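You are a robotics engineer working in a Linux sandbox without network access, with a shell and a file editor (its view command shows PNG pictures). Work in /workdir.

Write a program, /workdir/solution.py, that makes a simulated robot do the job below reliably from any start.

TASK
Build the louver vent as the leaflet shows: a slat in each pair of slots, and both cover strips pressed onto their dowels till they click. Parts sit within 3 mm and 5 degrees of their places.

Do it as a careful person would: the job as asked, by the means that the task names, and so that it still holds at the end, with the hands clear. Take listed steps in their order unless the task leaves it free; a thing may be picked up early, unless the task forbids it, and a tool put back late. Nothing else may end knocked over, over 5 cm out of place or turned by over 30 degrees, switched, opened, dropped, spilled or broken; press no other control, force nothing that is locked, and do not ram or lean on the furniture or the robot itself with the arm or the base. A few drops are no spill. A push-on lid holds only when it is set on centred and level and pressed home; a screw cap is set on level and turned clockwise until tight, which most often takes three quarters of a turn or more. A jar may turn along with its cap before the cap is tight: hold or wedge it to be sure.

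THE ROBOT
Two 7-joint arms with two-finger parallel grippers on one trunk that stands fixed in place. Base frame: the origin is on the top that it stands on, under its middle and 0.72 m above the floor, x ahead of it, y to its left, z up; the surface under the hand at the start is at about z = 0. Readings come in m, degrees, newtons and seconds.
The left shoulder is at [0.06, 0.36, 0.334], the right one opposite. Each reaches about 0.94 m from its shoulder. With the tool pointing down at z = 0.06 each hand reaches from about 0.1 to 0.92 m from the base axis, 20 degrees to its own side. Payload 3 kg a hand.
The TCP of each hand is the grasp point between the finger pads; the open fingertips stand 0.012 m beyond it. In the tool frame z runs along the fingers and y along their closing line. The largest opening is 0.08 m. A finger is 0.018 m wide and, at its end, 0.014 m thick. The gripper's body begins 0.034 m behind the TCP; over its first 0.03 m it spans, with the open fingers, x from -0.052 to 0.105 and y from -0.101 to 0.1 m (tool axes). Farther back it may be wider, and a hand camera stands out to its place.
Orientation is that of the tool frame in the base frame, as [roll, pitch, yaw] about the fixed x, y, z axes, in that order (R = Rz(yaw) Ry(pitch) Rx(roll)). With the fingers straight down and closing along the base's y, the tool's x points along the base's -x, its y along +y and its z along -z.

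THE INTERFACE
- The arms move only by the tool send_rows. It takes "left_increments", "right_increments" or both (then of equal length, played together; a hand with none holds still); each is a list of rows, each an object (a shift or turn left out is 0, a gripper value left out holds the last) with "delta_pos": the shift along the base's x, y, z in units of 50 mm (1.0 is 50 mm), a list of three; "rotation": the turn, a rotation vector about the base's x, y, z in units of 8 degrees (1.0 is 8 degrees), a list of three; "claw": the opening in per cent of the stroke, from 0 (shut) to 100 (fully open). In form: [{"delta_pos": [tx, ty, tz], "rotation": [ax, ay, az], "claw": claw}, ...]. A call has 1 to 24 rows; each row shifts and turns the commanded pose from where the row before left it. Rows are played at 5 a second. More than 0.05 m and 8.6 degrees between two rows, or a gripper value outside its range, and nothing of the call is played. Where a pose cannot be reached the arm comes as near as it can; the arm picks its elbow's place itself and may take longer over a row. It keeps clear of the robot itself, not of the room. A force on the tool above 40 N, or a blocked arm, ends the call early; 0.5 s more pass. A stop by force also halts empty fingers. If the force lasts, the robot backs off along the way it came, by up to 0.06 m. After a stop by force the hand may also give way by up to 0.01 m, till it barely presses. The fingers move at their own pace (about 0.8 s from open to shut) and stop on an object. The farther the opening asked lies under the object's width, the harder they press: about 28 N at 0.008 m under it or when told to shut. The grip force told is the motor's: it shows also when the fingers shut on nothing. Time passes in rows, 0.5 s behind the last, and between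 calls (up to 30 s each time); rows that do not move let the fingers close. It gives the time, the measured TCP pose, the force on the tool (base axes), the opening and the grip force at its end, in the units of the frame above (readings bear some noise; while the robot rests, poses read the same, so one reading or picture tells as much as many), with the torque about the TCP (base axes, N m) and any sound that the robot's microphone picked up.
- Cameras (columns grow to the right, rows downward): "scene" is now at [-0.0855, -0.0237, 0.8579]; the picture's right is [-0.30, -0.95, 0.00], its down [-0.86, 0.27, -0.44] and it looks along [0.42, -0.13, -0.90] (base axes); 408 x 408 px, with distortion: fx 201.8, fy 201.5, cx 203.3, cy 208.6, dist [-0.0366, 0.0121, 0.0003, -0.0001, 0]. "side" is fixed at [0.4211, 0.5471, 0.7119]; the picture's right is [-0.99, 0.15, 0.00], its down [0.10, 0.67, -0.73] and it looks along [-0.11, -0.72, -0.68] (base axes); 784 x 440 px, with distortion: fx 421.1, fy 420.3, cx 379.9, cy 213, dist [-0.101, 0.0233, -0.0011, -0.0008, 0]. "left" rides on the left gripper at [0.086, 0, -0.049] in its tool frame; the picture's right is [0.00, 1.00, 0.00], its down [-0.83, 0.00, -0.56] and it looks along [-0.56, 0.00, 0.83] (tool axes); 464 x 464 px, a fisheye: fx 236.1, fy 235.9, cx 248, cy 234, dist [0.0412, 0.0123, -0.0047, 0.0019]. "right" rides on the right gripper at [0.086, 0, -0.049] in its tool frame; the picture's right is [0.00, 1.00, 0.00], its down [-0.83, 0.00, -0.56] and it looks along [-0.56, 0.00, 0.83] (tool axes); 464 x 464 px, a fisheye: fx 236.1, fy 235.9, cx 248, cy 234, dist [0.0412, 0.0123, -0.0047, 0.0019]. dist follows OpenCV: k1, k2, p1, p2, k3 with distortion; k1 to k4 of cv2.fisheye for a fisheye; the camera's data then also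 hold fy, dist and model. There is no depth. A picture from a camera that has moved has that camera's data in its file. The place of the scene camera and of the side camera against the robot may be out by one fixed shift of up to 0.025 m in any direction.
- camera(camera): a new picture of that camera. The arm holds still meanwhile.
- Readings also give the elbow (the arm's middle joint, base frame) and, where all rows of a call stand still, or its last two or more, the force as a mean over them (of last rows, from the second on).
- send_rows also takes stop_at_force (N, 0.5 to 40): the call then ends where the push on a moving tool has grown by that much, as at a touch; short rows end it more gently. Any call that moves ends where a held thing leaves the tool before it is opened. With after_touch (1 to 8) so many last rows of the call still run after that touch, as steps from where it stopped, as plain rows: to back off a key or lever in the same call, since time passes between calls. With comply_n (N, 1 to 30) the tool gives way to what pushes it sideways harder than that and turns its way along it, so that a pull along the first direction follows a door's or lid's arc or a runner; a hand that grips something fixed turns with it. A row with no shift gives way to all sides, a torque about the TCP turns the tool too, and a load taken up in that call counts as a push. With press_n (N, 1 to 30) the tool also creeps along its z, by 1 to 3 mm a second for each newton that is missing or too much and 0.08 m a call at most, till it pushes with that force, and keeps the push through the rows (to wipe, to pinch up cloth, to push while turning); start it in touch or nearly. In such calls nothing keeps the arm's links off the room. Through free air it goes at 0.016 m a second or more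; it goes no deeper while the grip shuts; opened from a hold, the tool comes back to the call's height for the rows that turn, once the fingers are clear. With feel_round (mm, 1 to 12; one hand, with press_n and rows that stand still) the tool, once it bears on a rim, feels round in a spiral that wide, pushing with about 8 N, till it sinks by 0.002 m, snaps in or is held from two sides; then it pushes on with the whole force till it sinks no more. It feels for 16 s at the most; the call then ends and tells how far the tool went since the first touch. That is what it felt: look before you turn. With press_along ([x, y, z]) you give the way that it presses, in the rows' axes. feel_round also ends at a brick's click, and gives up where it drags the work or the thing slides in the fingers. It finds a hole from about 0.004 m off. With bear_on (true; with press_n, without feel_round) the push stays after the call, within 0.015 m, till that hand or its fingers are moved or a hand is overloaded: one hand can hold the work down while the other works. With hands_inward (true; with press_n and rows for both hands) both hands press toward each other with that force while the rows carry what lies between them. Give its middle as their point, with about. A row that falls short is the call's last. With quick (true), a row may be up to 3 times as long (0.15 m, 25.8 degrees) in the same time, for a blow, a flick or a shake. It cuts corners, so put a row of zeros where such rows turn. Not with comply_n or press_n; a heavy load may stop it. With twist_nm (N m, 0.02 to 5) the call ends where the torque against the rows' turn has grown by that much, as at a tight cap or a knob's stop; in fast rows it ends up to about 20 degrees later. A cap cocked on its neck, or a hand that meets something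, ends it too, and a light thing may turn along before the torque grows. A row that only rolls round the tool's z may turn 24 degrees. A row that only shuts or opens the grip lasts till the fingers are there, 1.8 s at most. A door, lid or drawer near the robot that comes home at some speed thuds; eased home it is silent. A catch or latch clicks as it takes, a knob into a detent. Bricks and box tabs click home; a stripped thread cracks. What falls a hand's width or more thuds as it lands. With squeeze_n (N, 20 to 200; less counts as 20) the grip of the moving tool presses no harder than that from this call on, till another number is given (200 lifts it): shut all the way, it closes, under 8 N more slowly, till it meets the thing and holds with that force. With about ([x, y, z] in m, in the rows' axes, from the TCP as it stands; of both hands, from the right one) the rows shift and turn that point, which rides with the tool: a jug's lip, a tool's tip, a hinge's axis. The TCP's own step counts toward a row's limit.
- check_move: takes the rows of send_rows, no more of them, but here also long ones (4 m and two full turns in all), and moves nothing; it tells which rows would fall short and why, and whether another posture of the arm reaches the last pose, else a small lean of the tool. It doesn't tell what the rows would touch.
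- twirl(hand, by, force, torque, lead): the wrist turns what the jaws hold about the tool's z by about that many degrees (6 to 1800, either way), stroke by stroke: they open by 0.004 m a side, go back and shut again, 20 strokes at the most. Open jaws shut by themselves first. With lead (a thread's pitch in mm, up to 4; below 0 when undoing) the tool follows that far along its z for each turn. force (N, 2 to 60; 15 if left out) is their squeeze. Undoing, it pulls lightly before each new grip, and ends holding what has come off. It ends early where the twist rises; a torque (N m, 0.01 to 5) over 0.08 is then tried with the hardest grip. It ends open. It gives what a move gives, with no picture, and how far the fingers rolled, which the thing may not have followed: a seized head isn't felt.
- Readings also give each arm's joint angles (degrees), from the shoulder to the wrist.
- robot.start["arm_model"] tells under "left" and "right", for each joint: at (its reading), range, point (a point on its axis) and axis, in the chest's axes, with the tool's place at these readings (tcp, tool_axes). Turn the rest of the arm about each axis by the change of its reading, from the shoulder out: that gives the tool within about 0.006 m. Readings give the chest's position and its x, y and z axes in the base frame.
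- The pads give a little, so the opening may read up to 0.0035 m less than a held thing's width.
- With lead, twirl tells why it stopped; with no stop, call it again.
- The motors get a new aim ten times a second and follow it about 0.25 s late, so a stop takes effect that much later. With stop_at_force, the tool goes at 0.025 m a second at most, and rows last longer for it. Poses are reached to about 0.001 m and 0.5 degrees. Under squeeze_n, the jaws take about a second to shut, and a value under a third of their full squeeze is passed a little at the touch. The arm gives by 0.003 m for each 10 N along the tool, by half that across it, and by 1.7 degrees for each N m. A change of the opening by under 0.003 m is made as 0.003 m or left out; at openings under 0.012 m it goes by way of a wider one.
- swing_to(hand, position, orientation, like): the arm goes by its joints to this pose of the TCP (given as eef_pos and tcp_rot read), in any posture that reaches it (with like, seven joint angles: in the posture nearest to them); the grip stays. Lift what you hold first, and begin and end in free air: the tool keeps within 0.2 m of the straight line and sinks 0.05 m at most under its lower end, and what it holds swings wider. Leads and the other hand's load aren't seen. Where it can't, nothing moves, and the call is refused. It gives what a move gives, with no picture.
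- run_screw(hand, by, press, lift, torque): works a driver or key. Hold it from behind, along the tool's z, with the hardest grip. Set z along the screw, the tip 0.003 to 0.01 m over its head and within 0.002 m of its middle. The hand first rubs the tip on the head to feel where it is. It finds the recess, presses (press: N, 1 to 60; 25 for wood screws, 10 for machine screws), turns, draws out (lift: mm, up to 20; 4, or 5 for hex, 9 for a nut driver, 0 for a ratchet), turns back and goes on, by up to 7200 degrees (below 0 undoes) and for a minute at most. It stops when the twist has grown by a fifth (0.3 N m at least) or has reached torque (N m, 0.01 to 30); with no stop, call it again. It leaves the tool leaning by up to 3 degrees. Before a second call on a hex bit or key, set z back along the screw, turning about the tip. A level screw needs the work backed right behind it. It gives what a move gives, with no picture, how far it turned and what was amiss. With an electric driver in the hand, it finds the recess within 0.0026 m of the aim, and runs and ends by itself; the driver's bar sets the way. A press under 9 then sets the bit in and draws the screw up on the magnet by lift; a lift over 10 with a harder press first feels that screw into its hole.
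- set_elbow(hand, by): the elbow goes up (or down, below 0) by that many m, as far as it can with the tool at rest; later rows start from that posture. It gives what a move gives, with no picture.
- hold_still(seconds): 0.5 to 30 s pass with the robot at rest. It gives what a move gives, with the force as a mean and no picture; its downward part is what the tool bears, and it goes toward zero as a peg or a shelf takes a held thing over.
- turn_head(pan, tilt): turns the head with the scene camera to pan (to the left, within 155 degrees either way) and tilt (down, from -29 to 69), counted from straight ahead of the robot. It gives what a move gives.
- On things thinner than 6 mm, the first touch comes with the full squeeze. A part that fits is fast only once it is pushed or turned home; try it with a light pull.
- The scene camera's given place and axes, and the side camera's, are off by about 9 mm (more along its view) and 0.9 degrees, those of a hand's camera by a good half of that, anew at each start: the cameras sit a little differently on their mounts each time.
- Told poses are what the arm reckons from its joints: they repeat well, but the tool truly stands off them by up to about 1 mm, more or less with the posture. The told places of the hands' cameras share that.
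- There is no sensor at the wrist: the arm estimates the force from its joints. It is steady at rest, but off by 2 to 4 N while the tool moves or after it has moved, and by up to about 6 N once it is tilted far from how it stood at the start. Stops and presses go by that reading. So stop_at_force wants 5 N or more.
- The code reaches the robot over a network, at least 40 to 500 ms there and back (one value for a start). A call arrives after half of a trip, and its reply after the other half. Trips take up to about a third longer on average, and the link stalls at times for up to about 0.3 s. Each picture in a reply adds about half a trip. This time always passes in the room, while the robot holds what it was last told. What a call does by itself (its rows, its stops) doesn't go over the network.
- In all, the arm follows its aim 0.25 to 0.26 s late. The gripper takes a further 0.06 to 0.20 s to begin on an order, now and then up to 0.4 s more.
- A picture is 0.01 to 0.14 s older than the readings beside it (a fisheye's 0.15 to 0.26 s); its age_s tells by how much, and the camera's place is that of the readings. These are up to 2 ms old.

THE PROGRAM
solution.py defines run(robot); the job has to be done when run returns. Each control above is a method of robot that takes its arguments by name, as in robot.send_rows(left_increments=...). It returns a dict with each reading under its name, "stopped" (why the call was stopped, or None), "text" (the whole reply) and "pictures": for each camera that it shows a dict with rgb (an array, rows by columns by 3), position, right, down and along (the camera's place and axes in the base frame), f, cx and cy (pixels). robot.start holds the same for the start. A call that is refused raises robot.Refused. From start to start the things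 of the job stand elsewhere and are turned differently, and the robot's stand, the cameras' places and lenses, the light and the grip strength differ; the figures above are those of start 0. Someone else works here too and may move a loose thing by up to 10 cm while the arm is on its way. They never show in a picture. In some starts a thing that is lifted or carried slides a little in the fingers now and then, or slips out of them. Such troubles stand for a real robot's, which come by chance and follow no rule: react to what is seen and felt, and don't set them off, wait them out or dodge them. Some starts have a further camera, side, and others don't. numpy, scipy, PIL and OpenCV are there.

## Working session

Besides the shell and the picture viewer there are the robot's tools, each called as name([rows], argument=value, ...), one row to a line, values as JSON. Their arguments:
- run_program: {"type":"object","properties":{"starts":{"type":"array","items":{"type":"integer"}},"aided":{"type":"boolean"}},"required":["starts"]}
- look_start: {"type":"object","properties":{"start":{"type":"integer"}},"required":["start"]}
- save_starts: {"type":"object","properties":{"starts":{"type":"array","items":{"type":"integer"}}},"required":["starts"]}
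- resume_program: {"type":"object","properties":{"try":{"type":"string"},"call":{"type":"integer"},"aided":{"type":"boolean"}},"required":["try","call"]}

Start 0 reads:
clock: 0.0
left_eef_pos: [0.557, -0.0542, 0.3233]
left_tcp_rot: [180.0, 0.0, -180.0]
left_contact_force: [0.0, 0.0, 0.0]
left_ft_torque: [0.0, 0.0, 0.0]
left_opening: 0.08
left_grip_force: 0.0
left_joint angles: [36.2, 17.7, 4.1, 96.2, -1.4, 66.1, 40.7]
left_elbow: [0.197, 0.252, 0.61]
right_eef_pos: [0.3904, -0.4641, 0.2977]
right_tcp_rot: [-180.0, 0.0, -180.0]
right_contact_force: [0.0, 0.0, 0.0]
right_ft_torque: [0.0, 0.0, 0.0]
right_opening: 0.08
right_grip_force: 0.0
right_joint angles: [-18.8, -34.3, 1.3, 156.8, 0.9, 57.5, -18.2]
right_elbow: [-0.0431, -0.3231, 0.642]
chest position: [0.0001, 0.0001, 0.3341]
chest axes: [[1.0, 0.0004, 0.0], [-0.0004, 1.0, 0.0], [0.0, 0.0, 1.0]]
head pan, tilt: [-17.6, 64.2]
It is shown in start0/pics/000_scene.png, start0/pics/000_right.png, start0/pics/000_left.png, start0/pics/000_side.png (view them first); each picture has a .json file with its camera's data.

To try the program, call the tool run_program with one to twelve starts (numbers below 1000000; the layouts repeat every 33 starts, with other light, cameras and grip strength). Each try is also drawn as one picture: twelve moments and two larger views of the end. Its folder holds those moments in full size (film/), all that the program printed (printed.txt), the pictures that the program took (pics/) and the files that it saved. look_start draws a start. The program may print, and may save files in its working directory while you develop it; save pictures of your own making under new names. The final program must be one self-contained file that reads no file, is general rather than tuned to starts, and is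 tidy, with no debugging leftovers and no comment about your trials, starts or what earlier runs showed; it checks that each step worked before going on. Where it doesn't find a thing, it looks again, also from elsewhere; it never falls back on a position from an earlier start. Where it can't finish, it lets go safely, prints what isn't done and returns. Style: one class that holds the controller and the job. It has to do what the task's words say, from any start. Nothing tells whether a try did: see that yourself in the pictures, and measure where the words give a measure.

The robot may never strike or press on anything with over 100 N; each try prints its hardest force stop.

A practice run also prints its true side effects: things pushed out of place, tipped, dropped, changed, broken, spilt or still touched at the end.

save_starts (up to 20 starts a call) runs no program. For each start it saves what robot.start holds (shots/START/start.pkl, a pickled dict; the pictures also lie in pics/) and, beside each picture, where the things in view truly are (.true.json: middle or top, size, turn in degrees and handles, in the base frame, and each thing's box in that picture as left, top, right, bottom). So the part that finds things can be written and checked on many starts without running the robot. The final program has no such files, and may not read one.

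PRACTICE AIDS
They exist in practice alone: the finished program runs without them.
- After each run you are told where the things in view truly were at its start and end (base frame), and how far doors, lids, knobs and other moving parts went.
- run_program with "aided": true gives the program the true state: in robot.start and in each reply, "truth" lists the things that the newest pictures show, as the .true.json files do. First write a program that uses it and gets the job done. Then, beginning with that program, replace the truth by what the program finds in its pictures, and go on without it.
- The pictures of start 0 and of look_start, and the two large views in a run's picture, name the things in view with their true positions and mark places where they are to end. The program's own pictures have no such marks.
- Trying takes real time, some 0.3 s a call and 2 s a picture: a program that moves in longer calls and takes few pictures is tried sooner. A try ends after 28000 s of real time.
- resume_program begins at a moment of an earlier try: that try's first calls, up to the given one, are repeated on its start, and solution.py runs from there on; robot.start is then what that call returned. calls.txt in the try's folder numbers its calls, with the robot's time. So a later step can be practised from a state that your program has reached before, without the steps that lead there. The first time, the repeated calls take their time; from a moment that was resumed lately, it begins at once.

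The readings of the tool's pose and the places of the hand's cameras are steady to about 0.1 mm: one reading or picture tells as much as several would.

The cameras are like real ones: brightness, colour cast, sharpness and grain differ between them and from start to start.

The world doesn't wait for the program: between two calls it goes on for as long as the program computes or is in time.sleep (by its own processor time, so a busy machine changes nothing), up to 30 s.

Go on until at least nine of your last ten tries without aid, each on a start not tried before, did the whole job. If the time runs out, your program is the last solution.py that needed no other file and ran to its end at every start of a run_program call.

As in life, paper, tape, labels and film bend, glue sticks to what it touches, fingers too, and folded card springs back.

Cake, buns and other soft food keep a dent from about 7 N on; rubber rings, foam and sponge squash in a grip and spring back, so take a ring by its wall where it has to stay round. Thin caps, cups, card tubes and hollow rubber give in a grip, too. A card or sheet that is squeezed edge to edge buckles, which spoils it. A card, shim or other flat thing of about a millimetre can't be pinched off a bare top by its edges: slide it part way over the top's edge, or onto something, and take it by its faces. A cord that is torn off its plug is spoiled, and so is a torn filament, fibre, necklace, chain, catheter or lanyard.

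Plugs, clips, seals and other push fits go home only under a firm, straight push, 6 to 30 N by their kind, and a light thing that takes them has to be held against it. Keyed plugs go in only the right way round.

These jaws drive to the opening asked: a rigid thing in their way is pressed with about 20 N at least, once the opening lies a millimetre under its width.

```bash
cd /workdir; ls -laR . | head -50; cat start0/pics/*.json
```

```text
.:
total 16
drwxr-xr-x  4 agent agent 4096 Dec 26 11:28 .
drwxr-xr-x 22 root  root  4096 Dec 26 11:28 ..
drwxr-xr-x  2 agent agent 4096 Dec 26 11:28 pics
drwxr-xr-x  3 agent agent 4096 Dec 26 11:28 start0

./pics:
total 8
drwxr-xr-x 2 agent agent 4096 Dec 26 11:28 .
drwxr-xr-x 4 agent agent 4096 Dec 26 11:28 ..

./start0:
total 12
drwxr-xr-x 3 agent agent 4096 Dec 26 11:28 .
drwxr-xr-x 4 agent agent 4096 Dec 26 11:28 ..
drwxr-xr-x 2 agent agent 4096 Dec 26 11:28 pics

./start0/pics:
total 1360
drwxr-xr-x 2 agent agent   4096 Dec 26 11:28 .
drwxr-xr-x 3 agent agent   4096 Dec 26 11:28 ..
-rw-r--r-- 1 agent agent    273 Jan  1  1970 000_left.json
-rw-r--r-- 1 agent agent 277409 Jan  1  1970 000_left.png
-rw-r--r-- 1 agent agent    272 Jan  1  1970 000_right.json
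-rw-r--r-- 1 agent agent 282217 Jan  1  1970 000_right.png
-rw-r--r-- 1 agent agent    280 Jan  1  1970 000_scene.json
-rw-r--r-- 1 agent agent 256264 Jan  1  1970 000_scene.png
-rw-r--r-- 1 agent agent    274 Jan  1  1970 000_side.json
-rw-r--r-- 1 agent agent 547264 Jan  1  1970 000_side.png
{"position": [0.4706, -0.0536, 0.3722], "right": [-0.0014, 1.0, -0.0002], "down": [0.8268, 0.0013, 0.5625], "along": [0.5625, 0.0006, -0.8268], "f": 236.1, "cx": 248.0, "cy": 234.0, "fy": 235.9, "dist": [0.0412, 0.0123, -0.0047, 0.0019], "model": "fisheye", "age_s": 0.234}{"position": [0.3039, -0.4644, 0.3456], "right": [-0.0005, 1.0, 0.0009], "down": [0.8272, -0.0001, 0.5619], "along": [0.5619, 0.001, -0.8272], "f": 236.1, "cx": 248.0, "cy": 234.0, "fy": 235.9, "dist": [0.0412, 0.0123, -0.0047, 0.0019], "model": "fisheye", "age_s": 0.227}{"position": [-0.0855, -0.0237, 0.8579], "right": [-0.3018, -0.9534, 0.0], "down": [-0.8581, 0.2716, -0.4358], "along": [0.4155, -0.1315, -0.9001], "f": 201.8, "cx": 203.3, "cy": 208.6, "fy": 201.5, "dist": [-0.0366, 0.0121, 0.0003, -0.0001, 0], "model": "radial", "age_s": 0.136}{"position": [0.4211, 0.5471, 0.7119], "right": [-0.9882, 0.1532, 0.0], "down": [0.1045, 0.674, -0.7313], "along": [-0.112, -0.7226, -0.6821], "f": 421.1, "cx": 379.9, "cy": 213.0, "fy": 420.3, "dist": [-0.101, 0.0233, -0.0011, -0.0008, 0], "model": "radial", "age_s": 0.11}
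```

View /workdir/start0/pics/000_scene.png

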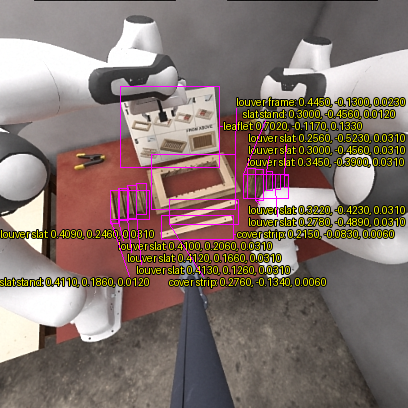

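View /workdir/start0/pics/000_right.png

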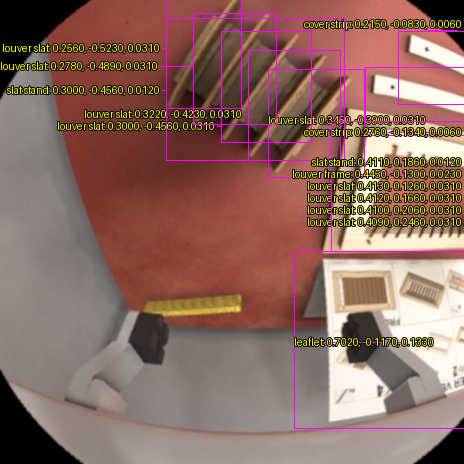

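View /workdir/start0/pics/000_left.png

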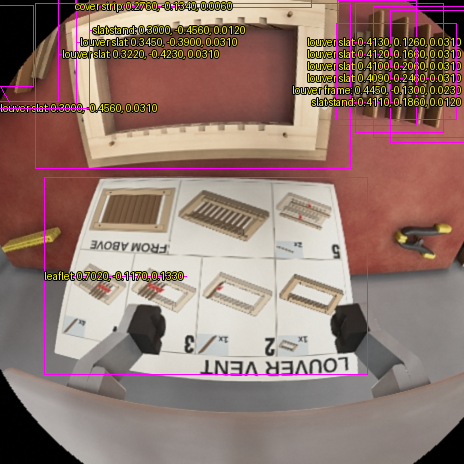

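View /workdir/start0/pics/000_side.png

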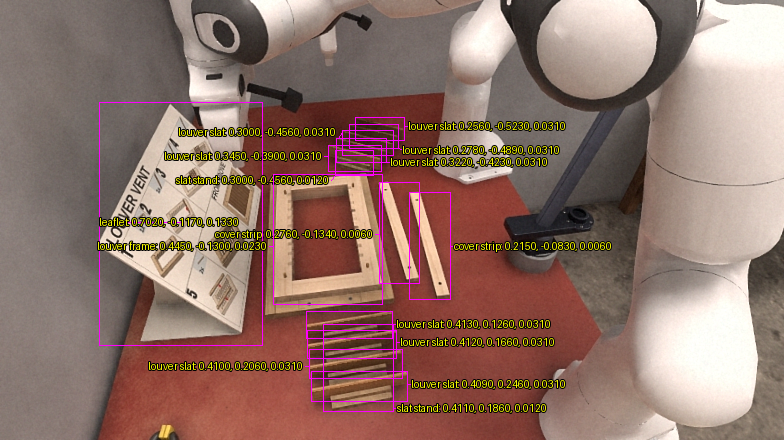

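save_starts(starts=[0,1,2,3,4,5,6,7,8,9,10,11,12,13,14,15,16,17,18,19])

```text
shots/0: start.pkl, pics/000_scene.true.json, pics/000_right.true.json, pics/000_left.true.json, pics/000_side.true.json
shots/1: start.pkl, pics/000_scene.true.json, pics/000_right.true.json, pics/000_left.true.json, pics/000_side.true.json
shots/2: start.pkl, pics/000_scene.true.json, pics/000_right.true.json, pics/000_left.true.json, pics/000_side.true.json
shots/3: start.pkl, pics/000_scene.true.json, pics/000_right.true.json, pics/000_left.true.json, pics/000_side.true.json
shots/4: start.pkl, pics/000_scene.true.json, pics/000_right.true.json, pics/000_left.true.json, pics/000_side.true.json
shots/5: start.pkl, pics/000_scene.true.json, pics/000_right.true.json, pics/000_left.true.json, pics/000_side.true.json
shots/6: start.pkl, pics/000_scene.true.json, pics/000_right.true.json, pics/000_left.true.json, pics/000_side.true.json
shots/7: start.pkl, pics/000_scene.true.json, pics/000_right.true.json, pics/000_left.true.json, pics/000_side.true.json
shots/8: start.pkl, pics/000_scene.true.json, pics/000_right.true.json, pics/000_left.true.json, pics/000_side.true.json
shots/9: start.pkl, pics/000_scene.true.json, pics/000_right.true.json, pics/000_left.true.json, pics/000_side.true.json
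shots/10: start.pkl, pics/000_scene.true.json, pics/000_right.true.json, pics/000_left.true.json, pics/000_side.true.json
shots/11: start.pkl, pics/000_scene.true.json, pics/000_right.true.json, pics/000_left.true.json, pics/000_side.true.json
shots/12: start.pkl, pics/000_scene.true.json, pics/000_right.true.json, pics/000_left.true.json, pics/000_side.true.json
shots/13: start.pkl, pics/000_scene.true.json, pics/000_right.true.json, pics/000_left.true.json, pics/000_side.true.json
shots/14: start.pkl, pics/000_scene.true.json, pics/000_right.true.json, pics/000_left.true.json, pics/000_side.true.json
shots/15: start.pkl, pics/000_scene.true.json, pics/000_right.true.json, pics/000_left.true.json, pics/000_side.true.json
shots/16: start.pkl, pics/000_scene.true.json, pics/000_right.true.json, pics/000_left.true.json, pics/000_side.true.json
shots/17: start.pkl, pics/000_scene.true.json, pics/000_right.true.json, pics/000_left.true.json, pics/000_side.true.json
shots/18: start.pkl, pics/000_scene.true.json, pics/000_right.true.json, pics/000_left.true.json, pics/000_side.true.json
shots/19: start.pkl, pics/000_scene.true.json, pics/000_right.true.json, pics/000_left.true.json, pics/000_side.true.json
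```

```bash
cd /workdir; nproc; free -g; python3 -c "import cv2, scipy, numpy, sys; print(cv2.__version__, scipy.__version__, numpy.__version__, sys.version)"; pip list 2>/dev/null | head -50
```

```text
2
               total        used        free      shared  buff/cache   available
Mem:               3           0           3           0           0           3
Swap:              0           0           0
4.12.0 1.16.1 2.3.5 3.13.15 (main, Aug  5 2026, 12:25:43) [GCC 15.3.0]
```

```bash
cd /workdir; ls -R shots/0; cat shots/0/pics/000_side.true.json; echo; python3 -c "
import pickle
s=pickle.load(open('shots/0/start.pkl','rb'))
for k,v in s.items():
    if k=='pictures':
        for c,p in v.items(): print(c,{a:(b if a!='rgb' else b.shape) for a,b in p.items()})
    else: print(k,':',v)
"
```

```text
shots/0:
pics
start.pkl

shots/0/pics:
000_left.json
000_left.png
000_left.true.json
000_right.json
000_right.png
000_right.true.json
000_scene.json
000_scene.png
000_scene.true.json
000_side.json
000_side.png
000_side.true.json
{"time_s": 0.0, "things": [{"name": "louver slat", "centre": [0.409, 0.246, 0.031], "size": [0.006, 0.155, 0.038], "yaw": -88.0, "tilt": 0, "foot_top_z": [0.012, 0.051], "box": [311, 371, 407, 401]}, {"name": "louver slat", "centre": [0.41, 0.206, 0.031], "size": [0.006, 0.155, 0.038], "yaw": -88.0, "tilt": 0, "foot_top_z": [0.012, 0.051], "box": [309, 349, 402, 378]}, {"name": "louver slat", "centre": [0.412, 0.166, 0.031], "size": [0.006, 0.155, 0.038], "yaw": -88.0, "tilt": 0, "foot_top_z": [0.012, 0.051], "box": [307, 330, 396, 358]}, {"name": "louver slat", "centre": [0.413, 0.126, 0.031], "size": [0.006, 0.155, 0.038], "yaw": -88.0, "tilt": 0, "foot_top_z": [0.012, 0.051], "box": [306, 311, 392, 338]}, {"name": "louver slat", "centre":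 [0.345, -0.39, 0.031], "size": [0.006, 0.155, 0.038], "yaw": -124.0, "tilt": 0, "foot_top_z": [0.012, 0.051], "box": [328, 145, 381, 171]}, {"name": "louver slat", "centre": [0.322, -0.423, 0.031], "size": [0.006, 0.155, 0.038], "yaw": -124.0, "tilt": 0, "foot_top_z": [0.012, 0.051], "box": [336, 138, 386, 162]}, {"name": "louver slat", "centre": [0.3, -0.456, 0.031], "size": [0.006, 0.155, 0.038], "yaw": -124.0, "tilt": 0, "foot_top_z": [0.012, 0.051], "box": [342, 130, 393, 155]}, {"name": "louver slat", "centre": [0.278, -0.489, 0.031], "size": [0.006, 0.155, 0.038], "yaw": -124.0, "tilt": 0, "foot_top_z": [0.012, 0.051], "box": [349, 124, 398, 148]}, {"name": "louver slat", "centre": [0.256, -0.523, 0.031], "size": [0.006, 0.155, 0.038], "yaw": -124.0, "tilt": 0, "foot_top_z": [0.012, 0.051], "box": [355, 117, 404, 140]}, {"name": "cover strip", "centre": [0.215, -0.083, 0.006], "size": [0.32, 0.026, 0.012], "yaw": -92.0, "tilt": 0, "foot_top_z": [0.0, 0.012], "box": [409, 192, 450, 299]}, {"name": "cover strip", "centre": [0.276, -0.134, 0.006], "size": [0.32, 0.026, 0.012], "yaw": -89.0, "tilt": 0, "foot_top_z": [0.0, 0.012], "box": [379, 182, 419, 283]}, {"name": "leaflet", "centre": [0.702, -0.117, 0.133], "size": [0.42, 0.193, 0.265], "yaw": -93.0, "tilt": 0, "foot_top_z": [0.0, 0.265], "box": [99, 102, 262, 345]}, {"name": "slat stand", "centre": [0.3, -0.456, 0.012], "size": [0.1, 0.2, 0.024], "yaw": -34.0, "tilt": 0, "foot_top_z": [0.0, 0.024], "box": [335, 150, 373, 175]}, {"name": "louver frame", "centre": [0.445, -0.13, 0.023], "size": [0.354, 0.21, 0.047], "yaw": -90.0, "tilt": 0, "foot_top_z": [0.0, 0.047], "box": [273, 174, 382, 304]}, {"name": "slat stand", "centre": [0.411, 0.186, 0.012], "size": [0.1, 0.16, 0.024], "yaw": 2.0, "tilt": 0, "foot_top_z":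 [0.0, 0.024], "box": [323, 324, 393, 411]}]}
stopped : None
text : clock: 0.0
left_eef_pos: [0.557, -0.0542, 0.3233]
left_tcp_rot: [180.0, 0.0, -180.0]
left_contact_force: [0.0, 0.0, 0.0]
left_ft_torque: [0.0, 0.0, 0.0]
left_opening: 0.08
left_grip_force: 0.0
left_joint angles: [36.2, 17.7, 4.1, 96.2, -1.4, 66.1, 40.7]
left_elbow: [0.197, 0.252, 0.61]
right_eef_pos: [0.3904, -0.4641, 0.2977]
right_tcp_rot: [-180.0, 0.0, -180.0]
right_contact_force: [0.0, 0.0, 0.0]
right_ft_torque: [0.0, 0.0, 0.0]
right_opening: 0.08
right_grip_force: 0.0
right_joint angles: [-18.8, -34.3, 1.3, 156.8, 0.9, 57.5, -18.2]
right_elbow: [-0.0431, -0.3231, 0.642]
chest position: [0.0001, 0.0001, 0.3341]
chest axes: [[1.0, 0.0004, 0.0], [-0.0004, 1.0, 0.0], [0.0, 0.0, 1.0]]
head pan, tilt: [-17.6, 64.2]
clock : 0.0
left_eef_pos : [0.557, -0.0542, 0.3233]
left_tcp_rot : [180.0, 0.0, -180.0]
left_contact_force : [0.0, 0.0, 0.0]
left_ft_torque : [0.0, 0.0, 0.0]
left_opening : 0.08
left_grip_force : 0.0
left_joint angles : [36.2, 17.7, 4.1, 96.2, -1.4, 66.1, 40.7]
left_elbow : [0.197, 0.252, 0.61]
right_eef_pos : [0.3904, -0.4641, 0.2977]
right_tcp_rot : [-180.0, 0.0, -180.0]
right_contact_force : [0.0, 0.0, 0.0]
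right_ft_torque : [0.0, 0.0, 0.0]
right_opening : 0.08
right_grip_force : 0.0
right_joint angles : [-18.8, -34.3, 1.3, 156.8, 0.9, 57.5, -18.2]
right_elbow : [-0.0431, -0.3231, 0.642]
chest position : [0.0001, 0.0001, 0.3341]
chest axes : [[1.0, 0.0004, 0.0], [-0.0004, 1.0, 0.0], [0.0, 0.0, 1.0]]
head pan, tilt : [-17.6, 64.2]
scene {'position': array([-0.0855, -0.0237,  0.8579]), 'right': array([-0.3018, -0.9534,  0.    ]), 'down': array([-0.8581,  0.2716, -0.4358]), 'along': array([ 0.4155, -0.1315, -0.9001]), 'f': 201.8, 'cx': 203.3, 'cy': 208.6, 'fy': 201.5, 'dist': array([-0.0366,  0.0121,  0.0003, -0.0001,  0.    ]), 'model': 'radial', 'age_s': 0.136, 'rgb': (408, 408, 3)}
right {'position': array([ 0.3039, -0.4644,  0.3456]), 'right': array([-5.e-04,  1.e+00,  9.e-04]), 'down': array([ 8.272e-01, -1.000e-04,  5.619e-01]), 'along': array([ 0.5619,  0.001 , -0.8272]), 'f': 236.1, 'cx': 248.0, 'cy': 234.0, 'fy': 235.9, 'dist': array([ 0.0412,  0.0123, -0.0047,  0.0019]), 'model': 'fisheye', 'age_s': 0.227, 'rgb': (464, 464, 3)}
left {'position': array([ 0.4706, -0.0536,  0.3722]), 'right': array([-1.4e-03,  1.0e+00, -2.0e-04]), 'down': array([0.8268, 0.0013, 0.5625]), 'along': array([ 5.625e-01,  6.000e-04, -8.268e-01]), 'f': 236.1, 'cx': 248.0, 'cy': 234.0, 'fy': 235.9, 'dist': array([ 0.0412,  0.0123, -0.0047,  0.0019]), 'model': 'fisheye', 'age_s': 0.234, 'rgb': (464, 464, 3)}
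side {'position': array([0.4211, 0.5471, 0.7119]), 'right': array([-0.9882,  0.1532,  0.    ]), 'down': array([ 0.1045,  0.674 , -0.7313]), 'along': array([-0.112 , -0.7226, -0.6821]), 'f': 421.1, 'cx': 379.9, 'cy': 213.0, 'fy': 420.3, 'dist': array([-0.101 ,  0.0233, -0.0011, -0.0008,  0.    ]), 'model': 'radial', 'age_s': 0.11, 'rgb': (440, 784, 3)}
arm_model : {'left': {'at': [36.19, 17.72, 4.11, 96.18, -1.36, 66.13, 40.68], 'range': [[-164.0, 164.0], [-99.0, 99.0], [-164.0, 164.0], [6.0, 174.0], [-164.0, 164.0], [-33.0, 179.0], [-209.0, 119.0]], 'point': [[0.06, 0.36, 0.0], [0.06, 0.36, 0.0], [0.1376, 0.3032, 0.301], [0.1974, 0.2522, 0.276], [0.4904, 0.0031, 0.1962], [0.4904, 0.0031, 0.1962], [0.5572, -0.0543, 0.0892]], 'axis': [[0.0, 0.0, -1.0], [0.5905, 0.8071, 0.0], [-0.2456, 0.1797, -0.9526], [0.644, 0.7647, -0.0218], [-0.6938, 0.5959, 0.4043], [0.6515, 0.7586, -0.0001], [-0.0002, 0.0003, 1.0]], 'slides': [False, False, False, False, False, False, False], 'tcp': [0.5572, -0.0543, -0.0108], 'tool_axes': [[-1.0, -0.0005, -0.0002], [-0.0005, 1.0, -0.0003], [0.0002, -0.0003, -1.0]]}, 'right': {'at': [-18.85, -34.27, 1.31, 156.77, 0.91, 57.52, -18.24], 'range': [[-164.0, 164.0], [-99.0, 99.0], [-164.0, 164.0], [6.0, 174.0], [-164.0, 164.0], [-33.0, 179.0], [-209.0, 119.0]], 'point': [[0.06, -0.36, 0.0], [0.06, -0.36, 0.0], [-0.1084, -0.3025, 0.2612], [-0.0433, -0.3227, 0.3076], [0.3068, -0.4368, 0.1709], [0.3068, -0.4368, 0.1709], [0.3903, -0.4643, 0.0638]], 'axis': [[0.0, 0.0, 1.0], [0.3231, 0.9464, 0.0], [-0.5329, 0.1819, 0.8264], [0.3051, 0.9522, -0.0129], [0.801, -0.2639, -0.5373], [0.3133, 0.9497, 0.0006], [-0.0002, 0.0007, -1.0]], 'slides': [False, False, False, False, False, False, False], 'tcp': [0.3903, -0.4642, -0.0362], 'tool_axes': [[-1.0, 0.0003, 0.0002],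 [0.0003, 1.0, 0.0007], [-0.0002, 0.0007, -1.0]]}}
```

save_starts(starts=[20,21,22,23,24,25,26,27,28,29,30,31,32])

```text
shots/20: start.pkl, pics/000_scene.true.json, pics/000_right.true.json, pics/000_left.true.json, pics/000_side.true.json
shots/21: start.pkl, pics/000_scene.true.json, pics/000_right.true.json, pics/000_left.true.json, pics/000_side.true.json
shots/22: start.pkl, pics/000_scene.true.json, pics/000_right.true.json, pics/000_left.true.json, pics/000_side.true.json
shots/23: start.pkl, pics/000_scene.true.json, pics/000_right.true.json, pics/000_left.true.json, pics/000_side.true.json
shots/24: start.pkl, pics/000_scene.true.json, pics/000_right.true.json, pics/000_left.true.json, pics/000_side.true.json
shots/25: start.pkl, pics/000_scene.true.json, pics/000_right.true.json, pics/000_left.true.json, pics/000_side.true.json
shots/26: start.pkl, pics/000_scene.true.json, pics/000_right.true.json, pics/000_left.true.json, pics/000_side.true.json
shots/27: start.pkl, pics/000_scene.true.json, pics/000_right.true.json, pics/000_left.true.json, pics/000_side.true.json
shots/28: start.pkl, pics/000_scene.true.json, pics/000_right.true.json, pics/000_left.true.json, pics/000_side.true.json
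shots/29: start.pkl, pics/000_scene.true.json, pics/000_right.true.json, pics/000_left.true.json, pics/000_side.true.json
shots/30: start.pkl, pics/000_scene.true.json, pics/000_right.true.json, pics/000_left.true.json, pics/000_side.true.json
shots/31: start.pkl, pics/000_scene.true.json, pics/000_right.true.json, pics/000_left.true.json, pics/000_side.true.json
shots/32: start.pkl, pics/000_scene.true.json, pics/000_right.true.json, pics/000_left.true.json, pics/000_side.true.json
```

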